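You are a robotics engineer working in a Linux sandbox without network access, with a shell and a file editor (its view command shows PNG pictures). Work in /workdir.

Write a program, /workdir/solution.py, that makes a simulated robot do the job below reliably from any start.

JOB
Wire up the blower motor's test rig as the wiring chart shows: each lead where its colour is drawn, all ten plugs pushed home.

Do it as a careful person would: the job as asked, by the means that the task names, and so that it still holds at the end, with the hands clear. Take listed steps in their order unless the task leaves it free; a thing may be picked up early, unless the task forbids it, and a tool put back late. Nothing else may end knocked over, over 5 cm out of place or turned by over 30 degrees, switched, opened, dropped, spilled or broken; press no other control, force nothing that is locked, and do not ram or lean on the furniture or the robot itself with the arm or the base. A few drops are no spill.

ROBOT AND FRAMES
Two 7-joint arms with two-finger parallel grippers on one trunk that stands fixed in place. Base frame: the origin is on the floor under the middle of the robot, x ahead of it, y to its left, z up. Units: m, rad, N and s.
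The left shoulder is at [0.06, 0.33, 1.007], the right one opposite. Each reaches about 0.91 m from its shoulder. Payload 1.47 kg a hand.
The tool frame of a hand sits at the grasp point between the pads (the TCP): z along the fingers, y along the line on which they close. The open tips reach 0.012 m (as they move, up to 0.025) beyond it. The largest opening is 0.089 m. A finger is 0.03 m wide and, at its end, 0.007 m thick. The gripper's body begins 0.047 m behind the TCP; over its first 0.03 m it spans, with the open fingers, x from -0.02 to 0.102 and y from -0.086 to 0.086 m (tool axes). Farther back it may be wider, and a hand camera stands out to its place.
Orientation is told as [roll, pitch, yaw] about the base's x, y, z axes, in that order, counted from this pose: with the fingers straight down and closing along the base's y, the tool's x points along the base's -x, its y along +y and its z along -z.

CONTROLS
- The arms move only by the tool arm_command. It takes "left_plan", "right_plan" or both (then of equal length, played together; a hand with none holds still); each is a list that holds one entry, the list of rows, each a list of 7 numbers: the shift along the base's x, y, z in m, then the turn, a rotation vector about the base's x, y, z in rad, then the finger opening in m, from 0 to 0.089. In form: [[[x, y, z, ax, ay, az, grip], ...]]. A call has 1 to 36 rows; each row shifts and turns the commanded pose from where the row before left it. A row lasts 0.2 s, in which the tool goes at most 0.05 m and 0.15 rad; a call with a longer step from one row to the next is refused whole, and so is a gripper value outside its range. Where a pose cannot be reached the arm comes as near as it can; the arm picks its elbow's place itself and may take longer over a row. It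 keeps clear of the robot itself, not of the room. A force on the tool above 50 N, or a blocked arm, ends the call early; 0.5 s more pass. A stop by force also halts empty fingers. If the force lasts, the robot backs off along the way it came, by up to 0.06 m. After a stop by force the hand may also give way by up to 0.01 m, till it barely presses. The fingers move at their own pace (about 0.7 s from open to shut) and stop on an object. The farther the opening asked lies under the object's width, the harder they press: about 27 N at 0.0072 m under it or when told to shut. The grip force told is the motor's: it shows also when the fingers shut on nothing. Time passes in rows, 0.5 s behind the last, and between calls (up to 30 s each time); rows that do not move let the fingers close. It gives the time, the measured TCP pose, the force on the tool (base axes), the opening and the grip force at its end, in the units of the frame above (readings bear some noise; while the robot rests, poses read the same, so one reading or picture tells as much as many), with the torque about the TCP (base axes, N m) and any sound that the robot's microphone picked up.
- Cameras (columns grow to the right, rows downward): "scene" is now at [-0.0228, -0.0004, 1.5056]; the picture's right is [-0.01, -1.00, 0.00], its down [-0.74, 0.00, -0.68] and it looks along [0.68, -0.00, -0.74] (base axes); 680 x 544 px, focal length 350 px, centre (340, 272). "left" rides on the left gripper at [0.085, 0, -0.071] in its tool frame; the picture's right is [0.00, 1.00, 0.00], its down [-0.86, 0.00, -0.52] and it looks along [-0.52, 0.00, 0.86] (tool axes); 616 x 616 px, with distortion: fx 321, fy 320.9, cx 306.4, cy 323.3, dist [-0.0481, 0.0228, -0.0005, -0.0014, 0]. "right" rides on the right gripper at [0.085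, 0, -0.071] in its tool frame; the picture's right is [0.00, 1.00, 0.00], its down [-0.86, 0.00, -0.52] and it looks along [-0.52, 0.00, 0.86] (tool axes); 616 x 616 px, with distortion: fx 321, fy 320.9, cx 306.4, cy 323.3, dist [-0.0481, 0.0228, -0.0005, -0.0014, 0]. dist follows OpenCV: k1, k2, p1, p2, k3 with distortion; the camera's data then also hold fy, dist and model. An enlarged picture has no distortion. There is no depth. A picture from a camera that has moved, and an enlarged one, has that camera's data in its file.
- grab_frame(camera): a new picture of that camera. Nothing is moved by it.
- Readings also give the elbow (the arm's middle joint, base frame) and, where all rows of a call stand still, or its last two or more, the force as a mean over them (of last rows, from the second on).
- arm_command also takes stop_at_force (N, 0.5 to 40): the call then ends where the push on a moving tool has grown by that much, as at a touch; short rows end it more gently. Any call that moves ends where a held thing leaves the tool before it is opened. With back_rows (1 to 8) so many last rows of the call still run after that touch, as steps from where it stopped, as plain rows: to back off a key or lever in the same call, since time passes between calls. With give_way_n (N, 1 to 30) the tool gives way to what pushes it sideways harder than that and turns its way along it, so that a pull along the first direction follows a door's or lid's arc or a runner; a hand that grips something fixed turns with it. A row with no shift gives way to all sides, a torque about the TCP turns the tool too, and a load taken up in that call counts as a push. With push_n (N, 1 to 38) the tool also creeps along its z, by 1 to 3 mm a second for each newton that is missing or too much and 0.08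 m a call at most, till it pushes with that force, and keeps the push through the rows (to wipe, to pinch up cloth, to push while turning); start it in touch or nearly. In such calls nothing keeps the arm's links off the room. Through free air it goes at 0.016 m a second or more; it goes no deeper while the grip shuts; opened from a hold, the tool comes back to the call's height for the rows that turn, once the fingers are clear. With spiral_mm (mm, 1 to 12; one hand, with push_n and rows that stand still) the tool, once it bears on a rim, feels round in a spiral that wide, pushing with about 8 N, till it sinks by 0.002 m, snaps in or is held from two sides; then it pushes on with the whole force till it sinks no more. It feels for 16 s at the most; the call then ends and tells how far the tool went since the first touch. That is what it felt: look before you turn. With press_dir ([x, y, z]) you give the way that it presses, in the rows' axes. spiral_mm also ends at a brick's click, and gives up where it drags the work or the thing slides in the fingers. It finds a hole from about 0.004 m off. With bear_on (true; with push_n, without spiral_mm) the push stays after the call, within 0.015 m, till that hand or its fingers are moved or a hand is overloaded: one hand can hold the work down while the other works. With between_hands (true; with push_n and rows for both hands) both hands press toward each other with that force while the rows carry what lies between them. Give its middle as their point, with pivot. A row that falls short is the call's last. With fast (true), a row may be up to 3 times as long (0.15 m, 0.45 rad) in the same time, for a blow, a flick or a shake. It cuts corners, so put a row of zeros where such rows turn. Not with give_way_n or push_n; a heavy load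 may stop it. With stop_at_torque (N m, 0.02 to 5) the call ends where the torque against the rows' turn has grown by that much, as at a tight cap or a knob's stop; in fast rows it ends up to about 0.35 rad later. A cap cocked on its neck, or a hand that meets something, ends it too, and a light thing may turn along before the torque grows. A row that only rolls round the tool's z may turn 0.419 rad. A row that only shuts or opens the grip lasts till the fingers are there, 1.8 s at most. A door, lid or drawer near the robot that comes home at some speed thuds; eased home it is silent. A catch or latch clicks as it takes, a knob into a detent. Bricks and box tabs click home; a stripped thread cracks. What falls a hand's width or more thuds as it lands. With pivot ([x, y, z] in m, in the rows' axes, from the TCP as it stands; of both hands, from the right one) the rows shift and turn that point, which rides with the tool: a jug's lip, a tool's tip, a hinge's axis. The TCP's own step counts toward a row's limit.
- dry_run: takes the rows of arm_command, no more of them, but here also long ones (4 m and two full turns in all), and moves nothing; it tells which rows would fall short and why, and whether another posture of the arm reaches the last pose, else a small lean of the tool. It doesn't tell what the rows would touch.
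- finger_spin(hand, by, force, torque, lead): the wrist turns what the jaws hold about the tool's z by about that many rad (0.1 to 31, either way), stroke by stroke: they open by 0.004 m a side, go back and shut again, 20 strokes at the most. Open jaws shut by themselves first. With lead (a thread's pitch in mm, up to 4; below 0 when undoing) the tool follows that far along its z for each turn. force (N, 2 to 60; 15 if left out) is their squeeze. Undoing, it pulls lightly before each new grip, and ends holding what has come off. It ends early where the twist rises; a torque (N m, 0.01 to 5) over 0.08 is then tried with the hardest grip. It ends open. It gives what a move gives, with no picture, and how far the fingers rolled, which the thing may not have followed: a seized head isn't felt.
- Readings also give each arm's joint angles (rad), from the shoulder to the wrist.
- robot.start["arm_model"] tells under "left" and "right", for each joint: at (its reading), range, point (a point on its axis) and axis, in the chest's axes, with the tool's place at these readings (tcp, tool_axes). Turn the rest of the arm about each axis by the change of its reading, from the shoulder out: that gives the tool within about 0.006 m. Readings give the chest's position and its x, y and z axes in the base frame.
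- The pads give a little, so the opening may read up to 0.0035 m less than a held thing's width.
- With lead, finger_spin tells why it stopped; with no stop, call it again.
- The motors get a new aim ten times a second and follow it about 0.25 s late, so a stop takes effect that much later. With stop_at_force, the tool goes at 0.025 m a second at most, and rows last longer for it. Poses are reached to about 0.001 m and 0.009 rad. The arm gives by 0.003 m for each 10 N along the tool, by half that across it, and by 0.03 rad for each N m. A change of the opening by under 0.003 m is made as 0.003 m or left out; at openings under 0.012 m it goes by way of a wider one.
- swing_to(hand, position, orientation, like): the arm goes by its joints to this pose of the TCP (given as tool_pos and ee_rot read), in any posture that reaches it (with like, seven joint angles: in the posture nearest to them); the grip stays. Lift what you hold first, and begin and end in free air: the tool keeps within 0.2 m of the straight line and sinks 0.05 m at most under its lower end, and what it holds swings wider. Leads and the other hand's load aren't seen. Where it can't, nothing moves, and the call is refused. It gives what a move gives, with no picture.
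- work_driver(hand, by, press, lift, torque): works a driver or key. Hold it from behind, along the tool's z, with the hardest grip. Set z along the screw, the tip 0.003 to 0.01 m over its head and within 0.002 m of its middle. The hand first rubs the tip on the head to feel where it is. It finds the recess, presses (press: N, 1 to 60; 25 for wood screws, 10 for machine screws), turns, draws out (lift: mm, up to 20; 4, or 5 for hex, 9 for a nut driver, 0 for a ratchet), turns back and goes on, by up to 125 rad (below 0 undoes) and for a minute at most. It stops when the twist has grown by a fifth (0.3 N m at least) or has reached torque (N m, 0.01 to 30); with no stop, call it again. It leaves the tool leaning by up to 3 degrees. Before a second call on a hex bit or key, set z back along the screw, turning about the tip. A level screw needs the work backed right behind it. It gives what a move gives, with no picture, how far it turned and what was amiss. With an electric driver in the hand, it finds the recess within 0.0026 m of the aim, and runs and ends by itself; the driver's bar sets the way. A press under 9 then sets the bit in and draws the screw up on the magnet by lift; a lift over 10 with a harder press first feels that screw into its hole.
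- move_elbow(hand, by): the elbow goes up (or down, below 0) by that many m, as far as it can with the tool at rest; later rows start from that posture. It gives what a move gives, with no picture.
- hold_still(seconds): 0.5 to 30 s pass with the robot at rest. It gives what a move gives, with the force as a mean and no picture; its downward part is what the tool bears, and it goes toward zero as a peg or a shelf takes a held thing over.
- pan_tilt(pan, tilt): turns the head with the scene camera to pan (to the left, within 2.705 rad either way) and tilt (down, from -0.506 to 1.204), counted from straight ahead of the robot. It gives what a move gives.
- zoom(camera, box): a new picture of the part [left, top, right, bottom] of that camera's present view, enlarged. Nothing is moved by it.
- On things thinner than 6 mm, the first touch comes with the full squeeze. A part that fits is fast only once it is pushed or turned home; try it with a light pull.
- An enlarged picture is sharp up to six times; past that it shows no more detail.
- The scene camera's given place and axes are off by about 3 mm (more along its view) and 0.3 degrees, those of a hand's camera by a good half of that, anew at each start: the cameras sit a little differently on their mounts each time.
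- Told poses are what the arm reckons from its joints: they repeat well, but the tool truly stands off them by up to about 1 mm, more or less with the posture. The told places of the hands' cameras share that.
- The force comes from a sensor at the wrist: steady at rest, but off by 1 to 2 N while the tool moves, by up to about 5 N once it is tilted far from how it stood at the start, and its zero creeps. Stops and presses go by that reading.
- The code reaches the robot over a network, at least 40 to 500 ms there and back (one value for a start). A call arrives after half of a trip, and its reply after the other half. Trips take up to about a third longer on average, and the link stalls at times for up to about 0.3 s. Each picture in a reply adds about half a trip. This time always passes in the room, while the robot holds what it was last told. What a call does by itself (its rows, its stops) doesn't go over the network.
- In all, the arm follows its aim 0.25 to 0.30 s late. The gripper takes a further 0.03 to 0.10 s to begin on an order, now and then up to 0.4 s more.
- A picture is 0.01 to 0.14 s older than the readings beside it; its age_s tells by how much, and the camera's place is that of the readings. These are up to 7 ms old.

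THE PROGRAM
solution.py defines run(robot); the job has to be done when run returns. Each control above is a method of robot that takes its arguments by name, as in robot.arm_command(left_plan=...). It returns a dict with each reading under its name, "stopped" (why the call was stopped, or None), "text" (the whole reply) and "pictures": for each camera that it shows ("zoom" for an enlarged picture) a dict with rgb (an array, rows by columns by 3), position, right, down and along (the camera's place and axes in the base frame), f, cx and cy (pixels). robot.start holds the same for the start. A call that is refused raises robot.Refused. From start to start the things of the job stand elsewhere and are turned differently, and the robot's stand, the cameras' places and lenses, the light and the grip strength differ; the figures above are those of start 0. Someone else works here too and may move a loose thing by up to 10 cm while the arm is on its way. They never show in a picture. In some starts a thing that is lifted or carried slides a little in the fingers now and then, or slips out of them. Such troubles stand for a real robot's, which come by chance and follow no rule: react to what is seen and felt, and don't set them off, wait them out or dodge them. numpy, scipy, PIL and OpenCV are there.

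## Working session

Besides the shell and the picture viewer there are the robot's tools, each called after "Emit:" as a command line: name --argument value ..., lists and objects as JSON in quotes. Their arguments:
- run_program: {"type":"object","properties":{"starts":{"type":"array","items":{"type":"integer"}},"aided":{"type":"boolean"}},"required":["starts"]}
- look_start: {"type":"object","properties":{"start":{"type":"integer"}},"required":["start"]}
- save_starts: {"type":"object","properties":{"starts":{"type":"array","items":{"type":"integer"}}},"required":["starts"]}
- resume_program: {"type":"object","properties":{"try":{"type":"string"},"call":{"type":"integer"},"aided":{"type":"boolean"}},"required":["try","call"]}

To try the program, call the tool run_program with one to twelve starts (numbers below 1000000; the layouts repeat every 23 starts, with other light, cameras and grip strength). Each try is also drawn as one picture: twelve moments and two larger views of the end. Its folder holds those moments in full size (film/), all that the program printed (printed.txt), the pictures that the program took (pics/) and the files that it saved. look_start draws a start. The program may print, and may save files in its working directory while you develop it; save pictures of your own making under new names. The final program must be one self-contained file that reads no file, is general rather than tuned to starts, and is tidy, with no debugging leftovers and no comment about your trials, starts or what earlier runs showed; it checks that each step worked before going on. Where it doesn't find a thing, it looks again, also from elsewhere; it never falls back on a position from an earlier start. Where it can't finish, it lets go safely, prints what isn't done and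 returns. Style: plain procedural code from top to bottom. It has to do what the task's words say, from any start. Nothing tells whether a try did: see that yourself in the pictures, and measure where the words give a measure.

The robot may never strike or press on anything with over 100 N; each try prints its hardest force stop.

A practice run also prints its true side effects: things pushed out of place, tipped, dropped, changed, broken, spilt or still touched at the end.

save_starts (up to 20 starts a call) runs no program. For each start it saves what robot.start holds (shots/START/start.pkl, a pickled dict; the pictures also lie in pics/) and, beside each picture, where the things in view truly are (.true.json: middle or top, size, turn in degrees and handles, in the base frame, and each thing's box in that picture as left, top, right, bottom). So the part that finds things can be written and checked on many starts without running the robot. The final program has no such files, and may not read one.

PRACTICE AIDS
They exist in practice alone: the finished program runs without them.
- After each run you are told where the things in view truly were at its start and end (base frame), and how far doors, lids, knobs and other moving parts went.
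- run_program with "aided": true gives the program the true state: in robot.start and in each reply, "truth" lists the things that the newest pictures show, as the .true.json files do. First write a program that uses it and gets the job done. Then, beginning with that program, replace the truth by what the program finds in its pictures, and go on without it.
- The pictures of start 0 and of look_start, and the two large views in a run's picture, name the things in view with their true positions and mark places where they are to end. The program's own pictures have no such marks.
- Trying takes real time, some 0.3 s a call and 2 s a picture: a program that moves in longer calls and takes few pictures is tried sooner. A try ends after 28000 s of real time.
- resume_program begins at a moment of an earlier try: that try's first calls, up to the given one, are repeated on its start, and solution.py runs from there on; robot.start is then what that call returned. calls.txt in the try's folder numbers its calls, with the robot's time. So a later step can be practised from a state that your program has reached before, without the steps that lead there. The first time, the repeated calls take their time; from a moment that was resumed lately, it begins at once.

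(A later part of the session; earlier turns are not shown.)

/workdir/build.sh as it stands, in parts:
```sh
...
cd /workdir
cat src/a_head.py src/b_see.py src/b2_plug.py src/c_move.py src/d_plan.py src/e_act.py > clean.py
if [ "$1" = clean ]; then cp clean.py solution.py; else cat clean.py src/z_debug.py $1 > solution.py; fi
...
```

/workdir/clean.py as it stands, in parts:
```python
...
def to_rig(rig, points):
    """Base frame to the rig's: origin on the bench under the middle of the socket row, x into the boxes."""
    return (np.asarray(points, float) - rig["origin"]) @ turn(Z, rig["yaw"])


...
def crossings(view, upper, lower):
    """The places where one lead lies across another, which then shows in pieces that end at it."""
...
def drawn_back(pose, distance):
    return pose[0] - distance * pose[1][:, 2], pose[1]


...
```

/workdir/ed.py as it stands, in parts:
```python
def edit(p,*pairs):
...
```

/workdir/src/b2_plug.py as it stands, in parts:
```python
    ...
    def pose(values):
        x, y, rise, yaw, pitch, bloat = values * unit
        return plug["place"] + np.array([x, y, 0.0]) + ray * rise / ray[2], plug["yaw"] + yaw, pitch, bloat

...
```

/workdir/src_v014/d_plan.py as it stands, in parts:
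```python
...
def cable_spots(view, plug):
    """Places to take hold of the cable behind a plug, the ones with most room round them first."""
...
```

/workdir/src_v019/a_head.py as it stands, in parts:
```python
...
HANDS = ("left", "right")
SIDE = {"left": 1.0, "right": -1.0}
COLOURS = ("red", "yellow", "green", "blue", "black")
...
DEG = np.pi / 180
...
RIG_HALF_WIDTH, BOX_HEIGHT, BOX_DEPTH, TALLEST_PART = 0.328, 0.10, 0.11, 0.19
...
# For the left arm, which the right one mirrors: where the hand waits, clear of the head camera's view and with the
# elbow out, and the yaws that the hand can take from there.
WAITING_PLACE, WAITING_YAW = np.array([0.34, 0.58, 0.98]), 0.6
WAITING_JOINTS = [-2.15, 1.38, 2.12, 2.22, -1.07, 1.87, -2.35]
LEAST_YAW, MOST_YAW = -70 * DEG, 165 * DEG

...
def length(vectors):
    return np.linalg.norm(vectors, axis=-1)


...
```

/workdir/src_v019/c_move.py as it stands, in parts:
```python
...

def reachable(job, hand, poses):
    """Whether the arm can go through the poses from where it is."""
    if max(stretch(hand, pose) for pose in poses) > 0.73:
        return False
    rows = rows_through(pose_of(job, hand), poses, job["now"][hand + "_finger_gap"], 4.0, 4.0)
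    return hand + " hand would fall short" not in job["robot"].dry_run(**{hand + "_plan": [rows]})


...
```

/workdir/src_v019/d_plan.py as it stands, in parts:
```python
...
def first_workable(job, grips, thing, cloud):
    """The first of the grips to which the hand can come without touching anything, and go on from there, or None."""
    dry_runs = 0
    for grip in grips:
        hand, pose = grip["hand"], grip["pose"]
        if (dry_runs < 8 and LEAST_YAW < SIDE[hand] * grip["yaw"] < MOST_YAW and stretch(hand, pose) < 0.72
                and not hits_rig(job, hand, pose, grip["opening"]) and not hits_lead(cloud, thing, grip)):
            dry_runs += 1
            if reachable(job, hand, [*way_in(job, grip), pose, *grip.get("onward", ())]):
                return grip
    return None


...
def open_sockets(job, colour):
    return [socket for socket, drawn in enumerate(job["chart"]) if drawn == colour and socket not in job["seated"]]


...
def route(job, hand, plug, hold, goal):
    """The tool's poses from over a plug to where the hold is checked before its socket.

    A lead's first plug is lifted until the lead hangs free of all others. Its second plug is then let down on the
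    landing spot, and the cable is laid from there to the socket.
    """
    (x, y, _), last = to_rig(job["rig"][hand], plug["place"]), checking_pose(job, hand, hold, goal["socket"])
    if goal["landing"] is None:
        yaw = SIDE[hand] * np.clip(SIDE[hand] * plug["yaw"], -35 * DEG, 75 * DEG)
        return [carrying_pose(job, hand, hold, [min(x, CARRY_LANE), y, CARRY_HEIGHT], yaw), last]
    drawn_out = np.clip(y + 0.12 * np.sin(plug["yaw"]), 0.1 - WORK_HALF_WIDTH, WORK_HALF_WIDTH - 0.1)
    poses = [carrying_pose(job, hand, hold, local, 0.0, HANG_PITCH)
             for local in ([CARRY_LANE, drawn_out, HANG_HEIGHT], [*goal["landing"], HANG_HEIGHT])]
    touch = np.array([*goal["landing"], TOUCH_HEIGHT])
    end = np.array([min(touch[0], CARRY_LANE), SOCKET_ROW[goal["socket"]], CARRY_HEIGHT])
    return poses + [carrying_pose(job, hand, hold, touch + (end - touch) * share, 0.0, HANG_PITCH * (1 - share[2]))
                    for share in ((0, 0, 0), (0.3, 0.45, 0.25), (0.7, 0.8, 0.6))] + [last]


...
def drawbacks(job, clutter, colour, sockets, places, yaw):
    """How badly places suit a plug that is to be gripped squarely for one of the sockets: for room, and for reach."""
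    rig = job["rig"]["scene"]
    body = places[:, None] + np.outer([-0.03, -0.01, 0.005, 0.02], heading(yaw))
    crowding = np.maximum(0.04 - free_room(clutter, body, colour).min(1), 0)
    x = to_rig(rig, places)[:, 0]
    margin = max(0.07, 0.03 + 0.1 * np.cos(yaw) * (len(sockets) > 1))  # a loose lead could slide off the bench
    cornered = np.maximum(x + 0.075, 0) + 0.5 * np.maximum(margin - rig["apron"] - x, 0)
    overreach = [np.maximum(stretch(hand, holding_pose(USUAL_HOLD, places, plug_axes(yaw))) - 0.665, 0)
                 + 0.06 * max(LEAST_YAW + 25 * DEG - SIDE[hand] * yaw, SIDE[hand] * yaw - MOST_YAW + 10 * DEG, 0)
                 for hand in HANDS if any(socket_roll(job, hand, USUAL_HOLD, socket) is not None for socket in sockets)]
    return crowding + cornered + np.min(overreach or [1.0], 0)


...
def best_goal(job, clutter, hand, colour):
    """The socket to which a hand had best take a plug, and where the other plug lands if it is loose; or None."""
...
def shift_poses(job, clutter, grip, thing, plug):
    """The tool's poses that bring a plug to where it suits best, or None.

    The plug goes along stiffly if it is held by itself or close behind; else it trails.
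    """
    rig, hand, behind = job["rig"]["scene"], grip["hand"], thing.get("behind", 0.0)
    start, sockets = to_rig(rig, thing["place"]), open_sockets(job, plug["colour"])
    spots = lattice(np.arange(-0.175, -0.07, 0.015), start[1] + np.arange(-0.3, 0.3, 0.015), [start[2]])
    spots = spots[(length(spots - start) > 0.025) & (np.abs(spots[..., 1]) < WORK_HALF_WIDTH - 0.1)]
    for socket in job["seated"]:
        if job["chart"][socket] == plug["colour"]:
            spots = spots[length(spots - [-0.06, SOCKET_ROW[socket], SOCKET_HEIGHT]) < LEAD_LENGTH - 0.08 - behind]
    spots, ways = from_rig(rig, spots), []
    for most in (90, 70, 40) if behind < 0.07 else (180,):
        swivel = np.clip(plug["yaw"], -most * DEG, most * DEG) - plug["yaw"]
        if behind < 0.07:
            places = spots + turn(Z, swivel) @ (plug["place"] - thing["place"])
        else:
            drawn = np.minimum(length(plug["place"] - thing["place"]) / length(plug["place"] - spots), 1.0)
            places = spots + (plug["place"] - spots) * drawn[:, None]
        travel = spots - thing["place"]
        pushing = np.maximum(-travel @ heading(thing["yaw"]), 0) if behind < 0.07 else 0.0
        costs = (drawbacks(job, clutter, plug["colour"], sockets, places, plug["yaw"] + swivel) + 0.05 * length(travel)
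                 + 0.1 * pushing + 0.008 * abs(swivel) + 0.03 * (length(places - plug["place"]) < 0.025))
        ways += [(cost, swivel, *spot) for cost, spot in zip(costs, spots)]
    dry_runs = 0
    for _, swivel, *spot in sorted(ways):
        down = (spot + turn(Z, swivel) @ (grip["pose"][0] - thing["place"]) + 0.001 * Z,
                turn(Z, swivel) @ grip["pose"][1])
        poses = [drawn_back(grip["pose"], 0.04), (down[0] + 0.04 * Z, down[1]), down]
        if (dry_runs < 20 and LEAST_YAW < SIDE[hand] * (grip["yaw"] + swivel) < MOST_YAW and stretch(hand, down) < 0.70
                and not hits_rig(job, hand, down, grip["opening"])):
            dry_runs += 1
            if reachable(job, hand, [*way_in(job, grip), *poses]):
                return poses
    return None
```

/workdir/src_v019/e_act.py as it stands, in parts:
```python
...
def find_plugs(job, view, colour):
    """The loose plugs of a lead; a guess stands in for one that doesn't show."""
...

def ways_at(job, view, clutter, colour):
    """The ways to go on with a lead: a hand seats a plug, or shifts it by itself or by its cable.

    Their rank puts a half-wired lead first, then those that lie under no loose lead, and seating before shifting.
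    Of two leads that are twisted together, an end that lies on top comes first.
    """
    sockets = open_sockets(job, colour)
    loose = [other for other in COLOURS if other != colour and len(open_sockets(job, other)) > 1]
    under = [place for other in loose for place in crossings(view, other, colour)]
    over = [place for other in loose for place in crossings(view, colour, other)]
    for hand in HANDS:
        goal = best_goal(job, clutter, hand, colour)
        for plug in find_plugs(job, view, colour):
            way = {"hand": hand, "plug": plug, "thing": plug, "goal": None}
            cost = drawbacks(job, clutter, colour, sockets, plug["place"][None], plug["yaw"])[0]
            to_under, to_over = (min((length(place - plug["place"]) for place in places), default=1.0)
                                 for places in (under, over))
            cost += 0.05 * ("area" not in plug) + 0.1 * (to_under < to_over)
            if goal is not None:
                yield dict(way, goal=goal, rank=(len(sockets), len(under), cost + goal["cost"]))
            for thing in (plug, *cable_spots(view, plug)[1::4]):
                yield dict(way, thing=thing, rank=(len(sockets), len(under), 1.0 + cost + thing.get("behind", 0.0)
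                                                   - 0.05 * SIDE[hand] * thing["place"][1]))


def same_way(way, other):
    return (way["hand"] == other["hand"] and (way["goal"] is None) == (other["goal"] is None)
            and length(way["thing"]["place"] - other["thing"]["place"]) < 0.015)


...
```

View /workdir/v/a.png

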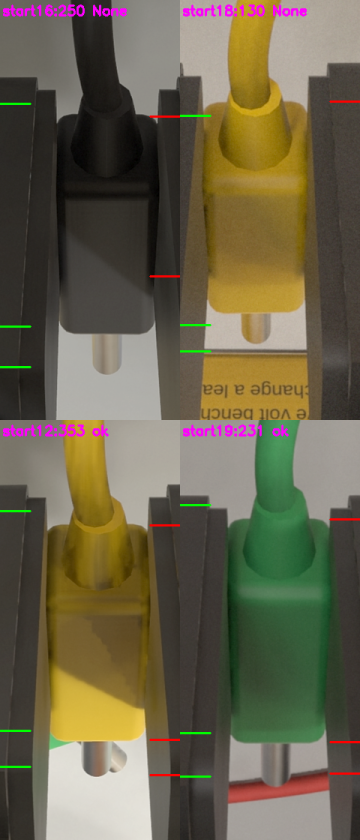

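```bash
cd /workdir; for s in 12 20; do grep -v "      f \|socket \|swing\|find" runs/019_start$s/log.txt | grep -B3 "EVENT look" | cut -c1-175; done; python3 t27.py 019_start12:35,198,378,419,461 019_start20:35,384,414
```

```text
[ 391.5 c199] approach right blue [557.3 -38.2 726.4] yaw -87 pitch 0 ERR [-2.   4.3  0.4] 5 0  behind 0 rank (2, 0) 32 (7, array([ 614.9, -481.7]), 0)
[ 399.9 c205] refined blue [558.4 -40.2 726.5] yaw -92 pitch 0 seen 1.00 bare 0.00 ERR [-0.9  2.3  0.5] -0 0
[ 399.9 c205] seating_grip right blue 7 None dry 0
[ 399.9 c205] EVENT look
--
[ 728.4 c379] approach right green [ 623.2 -173.8  726.4] yaw -72 pitch 0 ERR [-2.7  3.   0.4] 4 0  behind 0 rank (2, 0) 49 (5, array([ 614.7, -346.7]), 0)
[ 735.5 c385] refined green [ 624.7 -174.7  727.5] yaw -76 pitch 7 seen 0.96 bare 0.07 ERR [-1.2  2.   1.5] -0 7
[ 735.5 c385] seating_grip right green 5 None dry 0
[ 735.5 c385] EVENT look
--
[ 739.4 c390] approach left green [ 623.5 -173.9  726.4] yaw -72 pitch 0 ERR [-2.5  2.8  0.4] 4 0  behind 0 rank (2, 0) 51 (5, array([ 614.6, -316.7]), 2)
[ 748.8 c396] refined green [ 627.7 -176.7  726.2] yaw -76 pitch 0 seen 0.92 bare 0.15 ERR [1.8 0.1 0.2] -0 0
[ 748.8 c396] seating_grip left green 5 None dry 0
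[ 748.8 c396] EVENT look
[  64.5 c37]    move short left at [585.8  85.1 851.4] aim [594.9  66.8 846.8] [-0.639, 1.573, 1.759, 1.778, -1.539, 1.588, -3.061]
[  67.4 c42] refined green [534.1  60.2 726.1] yaw -89 pitch 0 seen 1.00 bare 0.00 ERR [1.3 3.7 0.1] -0 0
[  67.4 c46] seating_grip left green 5 None dry 4
[  67.4 c46] EVENT look
--
[ 746.4 c385] approach left red [618.  -54.6 726.2] yaw 102 pitch 0 ERR [-2.9 -2.3  0.2] -1 0  behind 0 rank (2, 0) 93 (2, array([602.3, 402.7]), 0)
[ 755.0 c391] refined red [620.7 -53.7 726.1] yaw 103 pitch 0 seen 0.91 bare 0.06 ERR [-0.2 -1.4  0.1] -0 0
[ 755.0 c391] seating_grip left red 2 None dry 0
[ 755.0 c391] EVENT look
```

View /workdir/v/a.png

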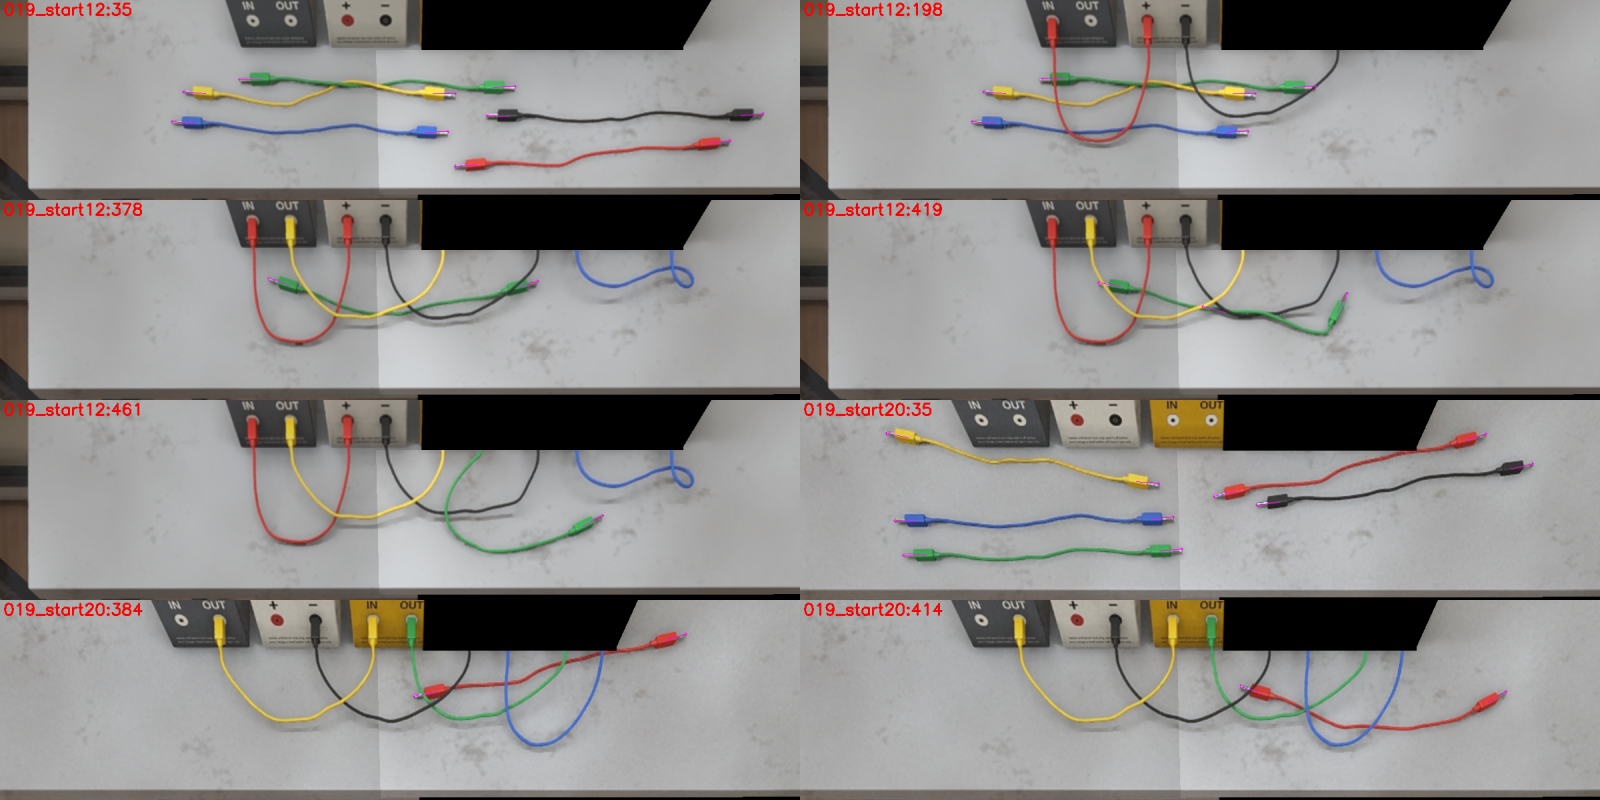

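```bash
cd /workdir; python3 - <<'E'
from ed import edit
edit('a_head.py',('''# elbow out, and the yaws that the hand can take from there.''','''# elbow out, and the yaws that the hand can take from there. The least one grows with y, by so many rad for each m.'''),
("LEAST_YAW, MOST_YAW = -70 * DEG, 165 * DEG","LEAST_YAW, LEAST_YAW_SLOPE, MOST_YAW = -60 * DEG, 90 * DEG, 165 * DEG"))
edit('c_move.py',('def reachable','''def overturn(hand, places, yaw):
    """By how much a yaw lies beyond those that the wrist can take at places over the bench."""
    return np.maximum(LEAST_YAW + SIDE[hand] * (LEAST_YAW_SLOPE * places[..., 1] - yaw), SIDE[hand] * yaw - MOST_YAW)


def reachable'''))
edit('d_plan.py',('''LEAST_YAW < SIDE[hand] * grip["yaw"] < MOST_YAW and''','''overturn(hand, pose[0], grip["yaw"]) < 0 and'''),
('''LEAST_YAW < SIDE[hand] * (grip["yaw"] + swivel) < MOST_YAW and''','''overturn(hand, down[0], grip["yaw"] + swivel) < 0 and'''),
('''0.06 * max(LEAST_YAW + 25 * DEG - SIDE[hand] * yaw, SIDE[hand] * yaw - MOST_YAW + 10 * DEG, 0)''','''0.08 * np.maximum(overturn(hand, places, yaw) + 15 * DEG, 0)'''),
('''plug["yaw"], -35 * DEG, 75 * DEG)''','''plug["yaw"], 0.0, 75 * DEG)'''),
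('''    x = to_rig(rig, places)[:, 0]
''','''    x, y, _ = to_rig(rig, places).T
'''),
('''    cornered = np.maximum(x + 0.075, 0) + 0.5 * np.maximum(margin - rig["apron"] - x, 0)
''','''    cornered = (np.maximum(np.minimum(x + 0.075, RIG_HALF_WIDTH + 0.1 - np.abs(y)), 0)
                + 0.5 * np.maximum(margin - rig["apron"] - x, 0))
'''),
("np.arange(-0.175, -0.07, 0.015), start[1]","np.arange(-0.175, -0.05, 0.015), start[1]"),
("for most in (90, 70, 40) if","for most in (90, 70, 40, 10) if"))
edit('e_act.py',(('def ways_at','def same_way'),'''def ways_at(job, view, clutter, colour):
    """The ways to go on with a lead: a hand seats a plug, or shifts it by itself or by its cable.

    Their rank puts a half-wired lead first, then those that lie under no loose lead, and seating before shifting.
    Next come leads that others would soon hang over, and of two that are twisted together, the ends that lie on top.
    """
    sockets, plugs = open_sockets(job, colour), find_plugs(job, view, colour)
    pairs = [(crossings(view, other, colour), crossings(view, colour, other))
             for other in COLOURS if other != colour and len(open_sockets(job, other)) > 1]
    load = sum(bool(under and not over) for under, over in pairs)
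    outermost = max((abs(to_rig(job["rig"]["scene"], plug["place"])[1]) for plug in plugs), default=0.0)
    goals = {hand: best_goal(job, clutter, hand, colour) for hand in HANDS}
    for plug, hand in product(plugs, HANDS):
        way = {"hand": hand, "plug": plug, "thing": plug, "goal": None}
        to_under, to_over = (min((length(place - plug["place"]) for pair in pairs for place in pair[k]), default=1.0)
                             for k in (0, 1))
        cost = (drawbacks(job, clutter, colour, sockets, plug["place"][None], plug["yaw"])[0]
                + 0.05 * ("area" not in plug) + 0.1 * (to_under < to_over) + 0.6 * min(outermost, 0.4))
        if goals[hand] is not None:
            yield dict(way, goal=goals[hand], rank=(len(sockets), load, cost + goals[hand]["cost"]))
        for thing in (plug, *cable_spots(view, plug)[1::4]):
            detour = 1.0 + thing.get("behind", 0.0) - 0.05 * SIDE[hand] * thing["place"][1]
            yield dict(way, thing=thing, rank=(len(sockets), load, cost + detour))


'''))
E
./build.sh; python3 t26.py 'runs/01[89]_*/job_0035.pkl'; python3 t26.py 'runs/019_start4/job_0[345]*.pkl'
```

```text
1271 clean.py
018_start0/job_0035 red<bla gre<blu | r blue [613.  -0.]-93 rank 223 rpy[  0. -10. -93.] roll0 > 7 [ 605. -398.] 1.5s
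018_start22/job_0035 red<bla gre<yel | l black [551.  62.]105 rank 230 rpy[  0. -10. 105.] roll-0 > 3 [603. -14.] 1.5s
018_start4/job_0035 red<bla bla<red | r green [ 605. -135.]-90 rank 193 rpy[  0. -10. -90.] roll0 > 5 [ 614. -346.] 1.4s
018_start5/job_0035 red<bla blu<yel | r green [630. -37.]-86 rank 196 rpy[  8. -10. -87.] roll0 > 8 [624.  -4.] 1.4s
019_start12/job_0035 yel<gre gre<yel | r red [ 539. -458.]-80 rank 238 rpy[  0. -10. -80.] roll0 > 2 [594. 347.] 1.5s
019_start13/job_0035 bla<red | r green [612. -16.]-91 rank 198 rpy[  0. -10. -91.] roll0 > 8 [673.  -3.] 1.4s
019_start14/job_0035  | r green [614. -19.]-70 rank 184 rpy[  0. -10. -70.] roll0 > 8 [665.  -4.] 1.4s
019_start16/job_0035 red<bla | l green [536. 388.]89 rank 235 rpy[  0. -10.  89.] roll-0 > 5 [ 606. -232.] 1.4s
019_start18/job_0035 red<bla | l yellow [608. 410.]86 rank 240 rpy[ -0. -10.  86.] roll-0 > 1 [664.  22.] 1.4s
019_start19/job_0035 yel<gre | r black [ 587. -272.]-72 rank 199 rpy[ -0. -10. -72.] roll0 > 6 [616. 181.] 1.4s
019_start20/job_0035  | r black [ 651. -463.]-77 rank 241 rpy[  0. -10. -77.] roll5 > 3 [ 613. -111.] 1.5s
019_start4/job_0035 red<bla bla<red | r green [ 606. -135.]-90 rank 193 rpy[  0. -10. -90.] roll0 > 5 [ 614. -346.] 1.4s
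019_start4/job_0322  | l black [513. -27.]54 rank 49 rpy[  0. -10.  54.] roll-0 > 3 False 0.3s
019_start4/job_0360  | r red [ 621. -378.]112 rank 1409 rpy[ 11.   0. -68.] roll0 SHIFT 0->[509. -85.] 0.5s
019_start4/job_0370  | r red [ 621. -378.]112 rank 1409 rpy[ 11.   0. -68.] roll0 SHIFT 0->[509. -85.] 0.5s
019_start4/job_0390  | r red [ 564. -553.]88 rank 1342 rpy[  0.   0. -92.] roll0 SHIFT 0->[ 571. -435.] 0.5s
019_start4/job_0414  | r red [ 572. -537.]75 rank 1322 rpy[   0.    0. -105.] roll0 SHIFT 0->[ 571. -434.] 0.5s
019_start4/job_0442  | r red [ 584. -537.]76 rank 1324 rpy[   0.    0. -104.] roll0 SHIFT 0->[ 571. -434.] 0.5s
019_start4/job_0471  | r red [ 577. -505.]51 rank 1287 rpy[   0.    0. -129.] roll0 SHIFT 0->[ 571. -431.] 0.5s
019_start4/job_0502  | r red [ 578. -505.]54 rank 1291 rpy[   0.    0. -126.] roll0 SHIFT 0->[ 571. -432.] 0.5s
019_start4/job_0530  | r red [ 578. -476.]52 rank 1279 rpy[   0.    0. -128.] roll0 SHIFT 0->[ 571. -433.] 0.5s
019_start4/job_0563  | r red [ 598. -491.]42 rank 1273 rpy[   0.    0. -138.] roll0 SHIFT 0->[ 571. -433.] 0.5s
019_start4/job_0596  | r red [ 583. -462.]43 rank 1256 rpy[   0.    0. -137.] roll0 SHIFT 0->[ 571. -434.] 0.5s
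```

```bash
cd /workdir; python3 - <<'E'
from ed import edit
edit('e_act.py',("+ 0.6 * min(outermost, 0.4))","+ min(outermost, 0.4))"))
edit('d_plan.py',('drawn_back(grip["pose"], 0.04), (down[0] + 0.04 * Z, down[1])','drawn_back(grip["pose"], 0.055), (down[0] + 0.055 * Z, down[1])'))
E
./build.sh; python3 t26.py 'runs/019_start12/job_0035.pkl'
```

```text
1271 clean.py
019_start12/job_0035 yel<gre gre<yel | l green [636. 206.]90 rank 369 rpy[ -8. -10.  92.] roll-5 > 5 [ 625. -317.] 1.4s
```

Emit:
run_program --starts '[47,48,49,50,52,53,54,55,56,57,61,63]' --aided true

```text
start 47: the program ran to its end; ended at 1063 s after 495 calls; force stops 0; side effects: none; picture: runs/022_start47/film.png
truly, at the start (base frame, m): green test lead middle [0.533, 0.137, 0.723]; green plug middle [0.541, 0.321, 0.726], turned -3.0 degrees; green plug middle [0.524, -0.046, 0.726], turned 177.0 degrees; red test lead middle [0.666, -0.325, 0.723]; red plug middle [0.639, -0.143, 0.726], turned 9.0 degrees; red plug middle [0.694, -0.506, 0.726], turned -172.0 degrees; blue test lead middle [0.576, 0.128, 0.723]; blue plug middle [0.577, 0.311, 0.726], turned -1.0 degrees; blue plug middle [0.574, -0.056, 0.726], turned 179.0 degrees; black test lead middle [0.589, -0.334, 0.723]; black plug middle [0.586, -0.15, 0.726], turned 1.0 degrees; black plug middle [0.592, -0.517, 0.726], turned -179.0 degrees; yellow test lead middle [0.648, 0.228, 0.723]; yellow plug middle [0.634, 0.411, 0.726], turned 4.0 degrees; yellow plug middle [0.662, 0.045, 0.726], turned -176.0 degrees
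truly, at the end (base frame, m): green test lead middle [0.6, -0.221, 0.75]; green plug middle [0.683, -0.333, 0.765], turned -90.0 degrees; red test lead middle [0.586, 0.144, 0.749]; red plug middle [0.683, 0.207, 0.765], turned -90.0 degrees; red plug middle [0.683, 0.072, 0.765], turned -90.0 degrees; blue test lead middle [0.625, -0.356, 0.755]; blue plug middle [0.683, -0.252, 0.765], turned -90.0 degrees; blue plug middle [0.683, -0.387, 0.765], turned -90.0 degrees; black test lead middle [0.601, -0.086, 0.75]; black plug middle [0.683, -0.198, 0.765], turned -90.0 degrees; black plug middle [0.683, 0.018, 0.765], turned -90.0 degrees; yellow test lead middle [0.598, 0.045, 0.752]; yellow plug middle [0.683, -0.063, 0.765], turned -90.0 degrees; yellow plug middle [0.683, 0.153, 0.765], turned -90.0 degrees
All ten plugs are home.
bla3R bla6R gre5R gre8R yel4L yel1L look blu7L blu9R shift red2R red0L check10 1498s

start 48: the program ran to its end; ended at 1083 s after 488 calls; force stops 0; side effects: none; picture: runs/022_start48/film.png
truly, at the start (base frame, m): green test lead middle [0.54, 0.3, 0.723]; green plug middle [0.564, 0.482, 0.726], turned -7.0 degrees; green plug middle [0.517, 0.118, 0.726], turned 173.0 degrees; red test lead middle [0.603, -0.109, 0.723]; red plug middle [0.657, 0.066, 0.726], turned -17.0 degrees; red plug middle [0.55, -0.285, 0.726], turned 163.0 degrees; blue test lead middle [0.682, 0.324, 0.723]; blue plug middle [0.718, 0.504, 0.726], turned -11.0 degrees; blue plug middle [0.646, 0.144, 0.726], turned 169.0 degrees; black test lead middle [0.611, -0.255, 0.723]; black plug middle [0.65, -0.076, 0.726], turned -12.0 degrees; black plug middle [0.573, -0.434, 0.726], turned 168.0 degrees; yellow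 test lead middle [0.598, 0.203, 0.723]; yellow plug middle [0.646, 0.38, 0.726], turned -15.0 degrees; yellow plug middle [0.551, 0.025, 0.726], turned 165.0 degrees
truly, at the end (base frame, m): green test lead middle [0.6, -0.121, 0.75]; green plug middle [0.683, -0.017, 0.765], turned -90.0 degrees; red test lead middle [0.632, 0.274, 0.745]; red plug middle [0.683, 0.307, 0.765], turned -90.0 degrees; red plug middle [0.683, 0.172, 0.765], turned -90.0 degrees; blue test lead middle [0.585, -0.215, 0.749]; blue plug middle [0.683, -0.287, 0.765], turned 91.0 degrees; black test lead middle [0.598, 0.01, 0.753]; black plug middle [0.683, 0.118, 0.765], turned -90.0 degrees; yellow test lead middle [0.601, 0.15, 0.751]; yellow plug middle [0.683, 0.037, 0.765], turned -90.0 degrees
All ten plugs are home.
red2R red0L yel1RFAIL yel1L yel4L gre5L gre8R bla6R bla3L blu7L blu9R check10 1588s

start 49: the program ran to its end; ended at 852 s after 462 calls; force stops 0; side effects: none; picture: runs/022_start49/film.png
truly, at the start (base frame, m): green test lead middle [0.592, 0.135, 0.723]; green plug middle [0.538, 0.31, 0.726], turned 16.0 degrees; green plug middle [0.643, -0.041, 0.726], turned -166.0 degrees; red test lead middle [0.619, -0.293, 0.723]; red plug middle [0.653, -0.113, 0.726], turned -4.0 degrees; red plug middle [0.577, -0.472, 0.726], turned 170.0 degrees; blue test lead middle [0.616, 0.238, 0.723]; blue plug middle [0.574, 0.414, 0.726], turned 6.0 degrees; blue plug middle [0.658, 0.063, 0.726], turned -175.0 degrees; black test lead middle [0.663, -0.287, 0.724]; black plug middle [0.59, -0.119, 0.726], turned 30.0 degrees; black plug middle [0.7, -0.464, 0.726], turned -172.0 degrees; yellow test lead middle [0.62, 0.257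, 0.724]; yellow plug middle [0.636, 0.438, 0.726], turned -2.0 degrees; yellow plug middle [0.554, 0.092, 0.726], turned 145.0 degrees
truly, at the end (base frame, m): green test lead middle [0.6, -0.121, 0.752]; green plug middle [0.683, -0.017, 0.765], turned -90.0 degrees; green plug middle [0.683, -0.233, 0.765], turned -90.0 degrees; red test lead middle [0.586, 0.245, 0.749]; red plug middle [0.683, 0.307, 0.765], turned -90.0 degrees; red plug middle [0.683, 0.172, 0.765], turned -90.0 degrees; blue test lead middle [0.585, -0.214, 0.751]; blue plug middle [0.683, -0.152, 0.765], turned -90.0 degrees; blue plug middle [0.683, -0.287, 0.765], turned -97.0 degrees; black test lead middle [0.6, 0.015, 0.752]; black plug middle [0.683, -0.098, 0.765], turned -90.0 degrees; black plug middle [0.683, 0.118, 0.765], turned -90.0 degrees; yellow test lead middle [0.6, 0.152, 0.753]; yellow plug middle [0.683, 0.253, 0.765], turned -90.0 degrees; yellow plug middle [0.683, 0.037, 0.765], turned -86.0 degrees
All ten plugs are home.
bla3R bla6R yel1L yel4L gre5L gre8R blu7L blu9R red2R red0L check10 1333s

start 50: the program ran to its end; ended at 1178 s after 507 calls; force stops 0; side effects: none; picture: runs/022_start50/film.png
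truly, at the start (base frame, m): green test lead middle [0.622, 0.035, 0.723]; green plug middle [0.636, 0.218, 0.726], turned -4.0 degrees; green plug middle [0.607, -0.148, 0.726], turned 175.0 degrees; red test lead middle [0.64, -0.22, 0.724]; red plug middle [0.663, -0.039, 0.726], turned -10.0 degrees; red plug middle [0.61, -0.401, 0.726], turned 169.0 degrees; blue test lead middle [0.616, 0.207, 0.723]; blue plug middle [0.666, 0.383, 0.726], turned -16.0 degrees; blue plug middle [0.565, 0.031, 0.726], turned 164.0 degrees; black test lead middle [0.64, -0.344, 0.723]; black plug middle [0.667, -0.164, 0.726], turned -18.0 degrees; black plug middle [0.629, -0.526, 0.726], turned 175.0 degrees; yellow test lead middle [0.68, 0.255, 0.723]; yellow plug middle [0.719, 0.435, 0.726], turned -10.0 degrees; yellow plug middle [0.659, 0.073, 0.726], turned -180.0 degrees
truly, at the end (base frame, m): green test lead middle [0.601, -0.22, 0.748]; green plug middle [0.683, -0.333, 0.765], turned -90.0 degrees; red test lead middle [0.587, 0.136, 0.747]; red plug middle [0.683, 0.207, 0.765], turned 150.0 degrees; red plug middle [0.683, 0.072, 0.765], turned -90.0 degrees; blue test lead middle [0.615, -0.344, 0.757]; blue plug middle [0.683, -0.252, 0.765], turned -90.0 degrees; blue plug middle [0.683, -0.387, 0.765], turned -91.0 degrees; black test lead middle [0.599, -0.09, 0.752]; black plug middle [0.683, 0.018, 0.765], turned -90.0 degrees; yellow test lead middle [0.601, 0.05, 0.751]; yellow plug middle [0.683, 0.153, 0.765], turned -90.0 degrees; yellow plug middle [0.683, -0.063, 0.765], turned -90.0 degrees
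All ten plugs are home.
gre5R gre8R yel1L yel4L bla6R bla3L look blu7L blu9R look look cable6 red2R red0L check10 1580s

start 52: the program ran to its end; ended at 917 s after 482 calls; force stops 0; side effects: none; picture: runs/022_start52/film.png
truly, at the start (base frame, m): green test lead middle [0.525, 0.359, 0.723]; green plug middle [0.549, 0.541, 0.726], turned -9.0 degrees; green plug middle [0.508, 0.177, 0.726], turned 176.0 degrees; red test lead middle [0.57, -0.219, 0.723]; red plug middle [0.53, -0.04, 0.726], turned 13.0 degrees; red plug middle [0.611, -0.398, 0.726], turned -167.0 degrees; blue test lead middle [0.592, 0.288, 0.723]; blue plug middle [0.567, 0.461, 0.726], turned 25.0 degrees; blue plug middle [0.519, 0.133, 0.726], turned 137.0 degrees; black test lead middle [0.664, -0.179, 0.723]; black plug middle [0.636, 0.003, 0.726], turned 9.0 degrees; black plug middle [0.692, -0.36, 0.726], turned -171.0 degrees; yellow test lead middle [0.665, 0.281, 0.723]; yellow plug middle [0.697, 0.462, 0.726], turned -10.0 degrees; yellow plug middle [0.632, 0.1, 0.726], turned 170.0 degrees
truly, at the end (base frame, m): green test lead middle [0.601, -0.069, 0.749]; green plug middle [0.683, 0.033, 0.765], turned -90.0 degrees; green plug middle [0.683, -0.183, 0.765], turned -97.0 degrees; red test lead middle [0.587, 0.294, 0.744]; red plug middle [0.683, 0.222, 0.765], turned -90.0 degrees; red plug middle [0.683, 0.357, 0.765], turned -90.0 degrees; blue test lead middle [0.586, -0.163, 0.749]; blue plug middle [0.683, -0.102, 0.765], turned -90.0 degrees; blue plug middle [0.683, -0.237, 0.765], turned -90.0 degrees; black test lead middle [0.599, 0.06, 0.75]; black plug middle [0.683, 0.168, 0.765], turned -90.0 degrees;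 black plug middle [0.683, -0.048, 0.765], turned -90.0 degrees; yellow test lead middle [0.599, 0.202, 0.754]; yellow plug middle [0.683, 0.303, 0.765], turned -90.0 degrees; yellow plug middle [0.683, 0.087, 0.765], turned -64.0 degrees
All ten plugs are home.
gre5L gre8R blu7L blu9R bla6R bla3L red2L red0L shift yel1L yel4L check10 1343s

start 53: the program ran to its end; ended at 1020 s after 547 calls; force stops 0; side effects: none; picture: runs/022_start53/film.png
truly, at the start (base frame, m): green test lead middle [0.528, 0.337, 0.723]; green plug middle [0.533, 0.52, 0.726], turned -2.0 degrees; green plug middle [0.523, 0.153, 0.726], turned 178.0 degrees; red test lead middle [0.622, -0.165, 0.723]; red plug middle [0.642, 0.018, 0.726], turned -6.0 degrees; red plug middle [0.603, -0.347, 0.726], turned 174.0 degrees; blue test lead middle [0.647, 0.433, 0.723]; blue plug middle [0.634, 0.616, 0.726], turned 4.0 degrees; blue plug middle [0.658, 0.25, 0.726], turned -176.0 degrees; black test lead middle [0.603, -0.047, 0.723]; black plug middle [0.649, 0.131, 0.726], turned -14.0 degrees; black plug middle [0.558, -0.225, 0.726], turned 166.0 degrees; yellow test lead middle [0.589, 0.321, 0.723]; yellow plug middle [0.595, 0.504, 0.726], turned 1.0 degrees; yellow plug middle [0.563, 0.14, 0.726], turned 169.0 degrees
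truly, at the end (base frame, m): green test lead middle [0.598, -0.025, 0.753]; green plug middle [0.683, 0.083, 0.765], turned -90.0 degrees; red test lead middle [0.586, 0.344, 0.75]; red plug middle [0.683, 0.407, 0.765], turned -90.0 degrees; red plug middle [0.683, 0.272, 0.765], turned -90.0 degrees; blue test lead middle [0.586, -0.116, 0.747]; blue plug middle [0.683, -0.052, 0.765], turned -90.0 degrees; black test lead middle [0.601, 0.116, 0.75]; black plug middle [0.683, 0.002, 0.765], turned -90.0 degrees; yellow test lead middle [0.598, 0.245, 0.752]; yellow plug middle [0.683, 0.137, 0.765], turned -90.0 degrees; yellow plug middle [0.683, 0.353, 0.765], turned -90.0 degrees
All ten plugs are home.
stuck bla3R bla6L yel4L yel1L blu7L blu9R gre8L gre5L shift red2L missed red0L check10 1521s

start 54: the program ran to its end; ended at 1119 s after 578 calls; force stops 0; side effects: none; picture: runs/022_start54/film.png
truly, at the start (base frame, m): green test lead middle [0.531, 0.418, 0.723]; green plug middle [0.548, 0.601, 0.726], turned -5.0 degrees; green plug middle [0.514, 0.235, 0.726], turned 175.0 degrees; red test lead middle [0.59, -0.191, 0.724]; red plug middle [0.602, -0.009, 0.726], turned -4.0 degrees; red plug middle [0.575, -0.374, 0.726], turned 175.0 degrees; blue test lead middle [0.549, 0.305, 0.723]; blue plug middle [0.543, 0.489, 0.726], turned 2.0 degrees; blue plug middle [0.556, 0.122, 0.726], turned -178.0 degrees; black test lead middle [0.584, -0.133, 0.723]; black plug middle [0.642, 0.042, 0.726], turned -18.0 degrees; black plug middle [0.533, -0.309, 0.726], turned 169.0 degrees; yellow test lead middle [0.661, 0.433, 0.723]; yellow plug middle [0.691, 0.614, 0.726], turned -10.0 degrees; yellow plug middle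 [0.63, 0.252, 0.726], turned 170.0 degrees
truly, at the end (base frame, m): green test lead middle [0.599, -0.025, 0.751]; green plug middle [0.683, 0.083, 0.765], turned -90.0 degrees; red test lead middle [0.588, 0.34, 0.745]; red plug middle [0.683, 0.407, 0.765], turned -85.0 degrees; blue test lead middle [0.588, -0.128, 0.787]; black test lead middle [0.598, 0.111, 0.754]; black plug middle [0.683, 0.218, 0.765], turned -90.0 degrees; black plug middle [0.683, 0.002, 0.765], turned -90.0 degrees; yellow test lead middle [0.6, 0.245, 0.748]; yellow plug middle [0.683, 0.137, 0.765], turned -90.0 degrees; yellow plug middle [0.682, 0.353, 0.765], turned -90.0 degrees
All ten plugs are home.
yel4L yel1L gre8L gre5L blu9L blu7L bla6R bla3L look cable4FAIL shift shift shift red2L red0L check10 1610s

start 55: the program crashed; ended at 66 s after 46 calls; force stops 0; side effects: none; picture: runs/022_start55/film.png
truly, at the start (base frame, m): green test lead middle [0.519, 0.297, 0.723]; green plug middle [0.518, 0.48, 0.726], turned 0.0 degrees; green plug middle [0.52, 0.113, 0.726], turned -180.0 degrees; red test lead middle [0.634, -0.202, 0.724]; red plug middle [0.659, -0.02, 0.726], turned -5.0 degrees; red plug middle [0.61, -0.383, 0.726], turned 178.0 degrees; blue test lead middle [0.574, 0.336, 0.723]; blue plug middle [0.584, 0.519, 0.726], turned -3.0 degrees; blue plug middle [0.563, 0.153, 0.726], turned 177.0 degrees; black test lead middle [0.609, -0.182, 0.723]; black plug middle [0.568, -0.005, 0.726], turned 11.0 degrees; black plug middle [0.665, -0.356, 0.726], turned -163.0 degrees; yellow test lead middle [0.611, 0.221, 0.723]; yellow plug middle [0.609, 0.405, 0.726], turned 1.0 degrees; yellow plug middle [0.613, 0.038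, 0.726], turned -179.0 degrees
truly, at the end (base frame, m): green test lead middle [0.519, 0.297, 0.723]; green plug middle [0.518, 0.48, 0.726], turned 0.0 degrees; green plug middle [0.52, 0.113, 0.726], turned -180.0 degrees; red test lead middle [0.634, -0.202, 0.724]; red plug middle [0.659, -0.02, 0.726], turned -5.0 degrees; red plug middle [0.61, -0.383, 0.726], turned 178.0 degrees; blue test lead middle [0.574, 0.336, 0.723]; blue plug middle [0.584, 0.519, 0.726], turned -3.0 degrees; blue plug middle [0.563, 0.153, 0.726], turned 177.0 degrees; black test lead middle [0.609, -0.182, 0.723]; black plug middle [0.568, -0.005, 0.726], turned 11.0 degrees; black plug middle [0.665, -0.356, 0.726], turned -163.0 degrees; yellow test lead middle [0.611, 0.221, 0.723]; yellow plug middle [0.609, 0.405, 0.726], turned 1.0 degrees; yellow plug middle [0.613, 0.038, 0.726], turned -179.0 degrees
 95s
Traceback (most recent call last):
  File "solution.py", line 1371, in run
    try: _run(_Robot(robot))
         ~~~~^^^^^^^^^^^^^^^
  File "solution.py", line 1261, in run
    if not (survey(job) and calibrate(job)):
                            ~~~~~~~~~^^^^^
  File "solution.py", line 1304, in g
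    if after: after(r, *a, **k)
              ~~~~~^^^^^^^^^^^^
  File "solution.py", line 1327, in _cal
    for c in ('left', 'right', 'scene'): _log('rig', c, job['rig'][c]['origin']*1e3, f"yaw {job['rig'][c]['yaw']/DEG:.2f}", 'bias', job['bias'][c]*1e3)
                                                        ~~~~~~~~~~~~~^^^^^^^^^^
TypeError: 'NoneType' object is not subscriptable

start 56: the program ran to its end; ended at 983 s after 501 calls; force stops 0; side effects: none; picture: runs/022_start56/film.png
truly, at the start (base frame, m): green test lead middle [0.595, 0.332, 0.723]; green plug middle [0.635, 0.511, 0.726], turned -13.0 degrees; green plug middle [0.553, 0.154, 0.726], turned 165.0 degrees; red test lead middle [0.617, -0.195, 0.723]; red plug middle [0.607, -0.012, 0.726], turned 3.0 degrees; red plug middle [0.627, -0.378, 0.726], turned -177.0 degrees; blue test lead middle [0.557, 0.25, 0.723]; blue plug middle [0.548, 0.434, 0.726], turned 3.0 degrees; blue plug middle [0.566, 0.067, 0.726], turned -177.0 degrees; black test lead middle [0.635, -0.296, 0.723]; black plug middle [0.64, -0.112, 0.726], turned -1.0 degrees; black plug middle [0.631, -0.479, 0.726], turned 179.0 degrees; yellow test lead middle [0.651, 0.249, 0.723]; yellow plug middle [0.695, 0.427, 0.726], turned -14.0 degrees; yellow plug middle [0.608, 0.071, 0.726], turned 166.0 degrees
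truly, at the end (base frame, m): green test lead middle [0.6, -0.121, 0.75]; green plug middle [0.683, -0.017, 0.765], turned -90.0 degrees; green plug middle [0.683, -0.233, 0.765], turned -90.0 degrees; red test lead middle [0.586, 0.245, 0.747]; red plug middle [0.683, 0.307, 0.765], turned -90.0 degrees; red plug middle [0.683, 0.172, 0.765], turned -90.0 degrees; blue test lead middle [0.585, -0.214, 0.75]; blue plug middle [0.683, -0.152, 0.765], turned -90.0 degrees; blue plug middle [0.683, -0.287, 0.765], turned -114.0 degrees; black test lead middle [0.598, 0.01, 0.753]; black plug middle [0.683, 0.118, 0.765], turned -90.0 degrees; black plug middle [0.683, -0.098, 0.765], turned -90.0 degrees; yellow test lead middle [0.599, 0.145, 0.75]; yellow plug middle [0.683, 0.253, 0.765], turned -90.0 degrees; yellow plug middle [0.683, 0.037, 0.765], turned -90.0 degrees
All ten plugs are home.
gre5L gre8R blu7L blu9R yel4R yel1L look bla6R bla3L look shift red2R red0L check10 1409s

start 57: the program ran to its end; ended at 1665 s after 909 calls; force stops 0; side effects: none; picture: runs/022_start57/film.png
truly, at the start (base frame, m): green test lead middle [0.637, 0.219, 0.723]; green plug middle [0.659, 0.401, 0.726], turned -7.0 degrees; green plug middle [0.616, 0.037, 0.726], turned 173.0 degrees; red test lead middle [0.628, -0.089, 0.723]; red plug middle [0.655, 0.092, 0.726], turned -8.0 degrees; red plug middle [0.602, -0.271, 0.726], turned 172.0 degrees; blue test lead middle [0.569, 0.274, 0.723]; blue plug middle [0.573, 0.456, 0.726], turned -4.0 degrees; blue plug middle [0.571, 0.092, 0.726], turned 178.0 degrees; black test lead middle [0.546, -0.214, 0.723]; black plug middle [0.576, -0.032, 0.726], turned -9.0 degrees; black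 plug middle [0.516, -0.395, 0.726], turned 171.0 degrees; yellow test lead middle [0.565, 0.213, 0.724]; yellow plug middle [0.605, 0.392, 0.726], turned -14.0 degrees; yellow plug middle [0.531, 0.033, 0.726], turned 169.0 degrees
truly, at the end (base frame, m): green test lead middle [0.6, -0.071, 0.753]; green plug middle [0.683, -0.183, 0.765], turned -90.0 degrees; green plug middle [0.683, 0.033, 0.765], turned -90.0 degrees; red test lead middle [0.562, 0.162, 0.753]; red plug middle [0.586, 0.149, 0.735], turned 13.0 degrees; red plug middle [0.683, 0.222, 0.765], turned -90.0 degrees; blue test lead middle [0.587, -0.164, 0.745]; blue plug middle [0.683, -0.102, 0.765], turned -90.0 degrees; blue plug middle [0.683, -0.237, 0.765], turned -90.0 degrees; black test lead middle [0.606, 0.067, 0.741]; black plug middle [0.683, 0.168, 0.765], turned -90.0 degrees; black plug middle [0.683, -0.048, 0.765], turned -91.0 degrees; yellow test lead middle [0.61, 0.186, 0.742]; yellow plug middle [0.683, 0.303, 0.765], turned -89.0 degrees; yellow plug middle [0.683, 0.087, 0.765], turned -90.0 degrees
Not done: red plug in socket 1
yel1L look yel4R stuck red2RFAIL red2LFAIL red2LFAIL red2RFAIL look red2RFAIL look look lost bla3L bla6L look look cable9FAIL look look blu7L blu9R gre5R look missed missed missed gre8L push2 check9 look look look cable9 shiftFAIL look look look NOWAY check9 look look look NOWAY check9 2328s

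start 61: the program ran to its end; ended at 1043 s after 465 calls; force stops 0; side effects: none; picture: runs/022_start61/film.png
truly, at the start (base frame, m): green test lead middle [0.632, 0.14, 0.723]; green plug middle [0.653, 0.322, 0.726], turned -7.0 degrees; green plug middle [0.612, -0.042, 0.726], turned 174.0 degrees; red test lead middle [0.63, -0.291, 0.723]; red plug middle [0.659, -0.11, 0.726], turned -9.0 degrees; red plug middle [0.603, -0.472, 0.726], turned 171.0 degrees; blue test lead middle [0.544, 0.217, 0.723]; blue plug middle [0.564, 0.4, 0.726], turned -6.0 degrees; blue plug middle [0.523, 0.035, 0.726], turned 173.0 degrees; black test lead middle [0.558, -0.271, 0.723]; black plug middle [0.576, -0.088, 0.726], turned -6.0 degrees; black plug middle [0.54, -0.453, 0.726], turned 174.0 degrees; yellow test lead middle [0.652, 0.253, 0.723]; yellow plug middle [0.64, 0.436, 0.726], turned 4.0 degrees; yellow plug middle [0.665, 0.07, 0.726], turned -176.0 degrees
truly, at the end (base frame, m): green test lead middle [0.6, -0.125, 0.748]; green plug middle [0.683, -0.017, 0.765], turned -90.0 degrees; red test lead middle [0.586, 0.241, 0.748]; red plug middle [0.683, 0.307, 0.765], turned -76.0 degrees; red plug middle [0.683, 0.172, 0.765], turned -90.0 degrees; blue test lead middle [0.586, -0.223, 0.745]; blue plug middle [0.683, -0.287, 0.765], turned -90.0 degrees; black test lead middle [0.599, 0.01, 0.75]; black plug middle [0.683, 0.118, 0.765], turned -90.0 degrees; yellow test lead middle [0.599, 0.146, 0.751]; yellow plug middle [0.683, 0.037, 0.765], turned -90.0 degrees; yellow plug middle [0.683, 0.253, 0.765], turned -90.0 degrees
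All ten plugs are home.
gre8R gre5L blu9R blu7R bla6R bla3L yel4L yel1L red2R red0L check10 1383s

start 63: the program ran to its end; ended at 1024 s after 464 calls; force stops 0; side effects: none; picture: runs/022_start63/film.png
truly, at the start (base frame, m): green test lead middle [0.553, 0.309, 0.723]; green plug middle [0.573, 0.491, 0.726], turned -6.0 degrees; green plug middle [0.533, 0.127, 0.726], turned 174.0 degrees; red test lead middle [0.643, -0.295, 0.723]; red plug middle [0.635, -0.112, 0.726], turned 3.0 degrees; red plug middle [0.651, -0.479, 0.726], turned -177.0 degrees; blue test lead middle [0.666, 0.323, 0.723]; blue plug middle [0.684, 0.505, 0.726], turned -6.0 degrees; blue plug middle [0.648, 0.14, 0.726], turned 174.0 degrees; black test lead middle [0.574, -0.277, 0.723]; black plug middle [0.585, -0.093, 0.726], turned -3.0 degrees; black plug middle [0.563, -0.46, 0.726], turned 176.0 degrees; yellow test lead middle [0.622, 0.284, 0.723]; yellow plug middle [0.641, 0.467, 0.726], turned -6.0 degrees; yellow plug middle [0.604, 0.101, 0.726], turned 174.0 degrees
truly, at the end (base frame, m): green test lead middle [0.6, -0.12, 0.751]; green plug middle [0.683, -0.017, 0.765], turned -90.0 degrees; green plug middle [0.683, -0.233, 0.765], turned -90.0 degrees; red test lead middle [0.586, 0.241, 0.749]; red plug middle [0.683, 0.307, 0.765], turned 29.0 degrees; red plug middle [0.683, 0.172, 0.765], turned -90.0 degrees; blue test lead middle [0.586, -0.214, 0.75]; blue plug middle [0.683, -0.287, 0.765], turned -85.0 degrees; black test lead middle [0.6, 0.015, 0.75]; black plug middle [0.683, 0.118, 0.765], turned -90.0 degrees; yellow test lead middle [0.598, 0.146, 0.753]; yellow plug middle [0.683, 0.037, 0.765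], turned -90.0 degrees; yellow plug middle [0.683, 0.253, 0.765], turned -90.0 degrees
All ten plugs are home.
bla3R bla6R gre5L gre8R yel4L yel1L blu7L blu9R red2R red0L check10 1405s
```

```bash
cd /workdir; cp -r src src_v022; head -12 runs/022_start55/log.txt | cut -c1-200; ls runs/022_start55/pics | grep png | tr '\n' ' '; python3 - <<'E'
import cv2,glob,numpy as np
fs=sorted(glob.glob('runs/022_start55/pics/*left.png'))[1:5]+sorted(glob.glob('runs/022_start55/pics/*right.png'))[1:5]
ims=[cv2.resize(cv2.imread(f),(400,400),interpolation=cv2.INTER_AREA) for f in fs]
cv2.imwrite('v/a.png',np.vstack([np.hstack(ims[:4]),np.hstack(ims[4:8])]))
E
```

```text
    swing left [1.314, -0.951, -0.845, 2.234, -0.656, 1.641, -2.461]
[   4.9 c1]    swing right [0.963, -0.339, -0.293, 1.984, -0.096, 1.484, -2.447]
[  61.1 c44]    ! arm_command row 16 (right hand): the force on the tool changed b None (array([ 511.2, -212.6,  745.5]), [-0.2, 0.0, 0.4], 0.0115)
[  62.5 c45] felt right 720.5 expected 722.2
[  65.5 c46] Traceback (most recent call last):
  File "solution.py", line 1371, in run
    try: _run(_Robot(robot))
         ~~~~^^^^^^^^^^^^^^^
  File "solution.py", line 1261, in run
    if not (survey(job) and calibrate(job)):
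                            ~~~~~~~~~^^^^^
  File "solution.py", line 1304, in g
000_left.png 000_right.png 000_scene.png 005_scene.png 006_zoom.png 007_zoom.png 008_zoom.png 009_zoom.png 010_zoom.png 012_left.png 015_left.png 017_left.png 019_left.png 022_left.png 024_left.png 026_left.png 029_left.png 033_right.png 036_right.png 038_right.png 040_right.png 043_right.png 045_right.png 047_right.png 049_right.png 
```

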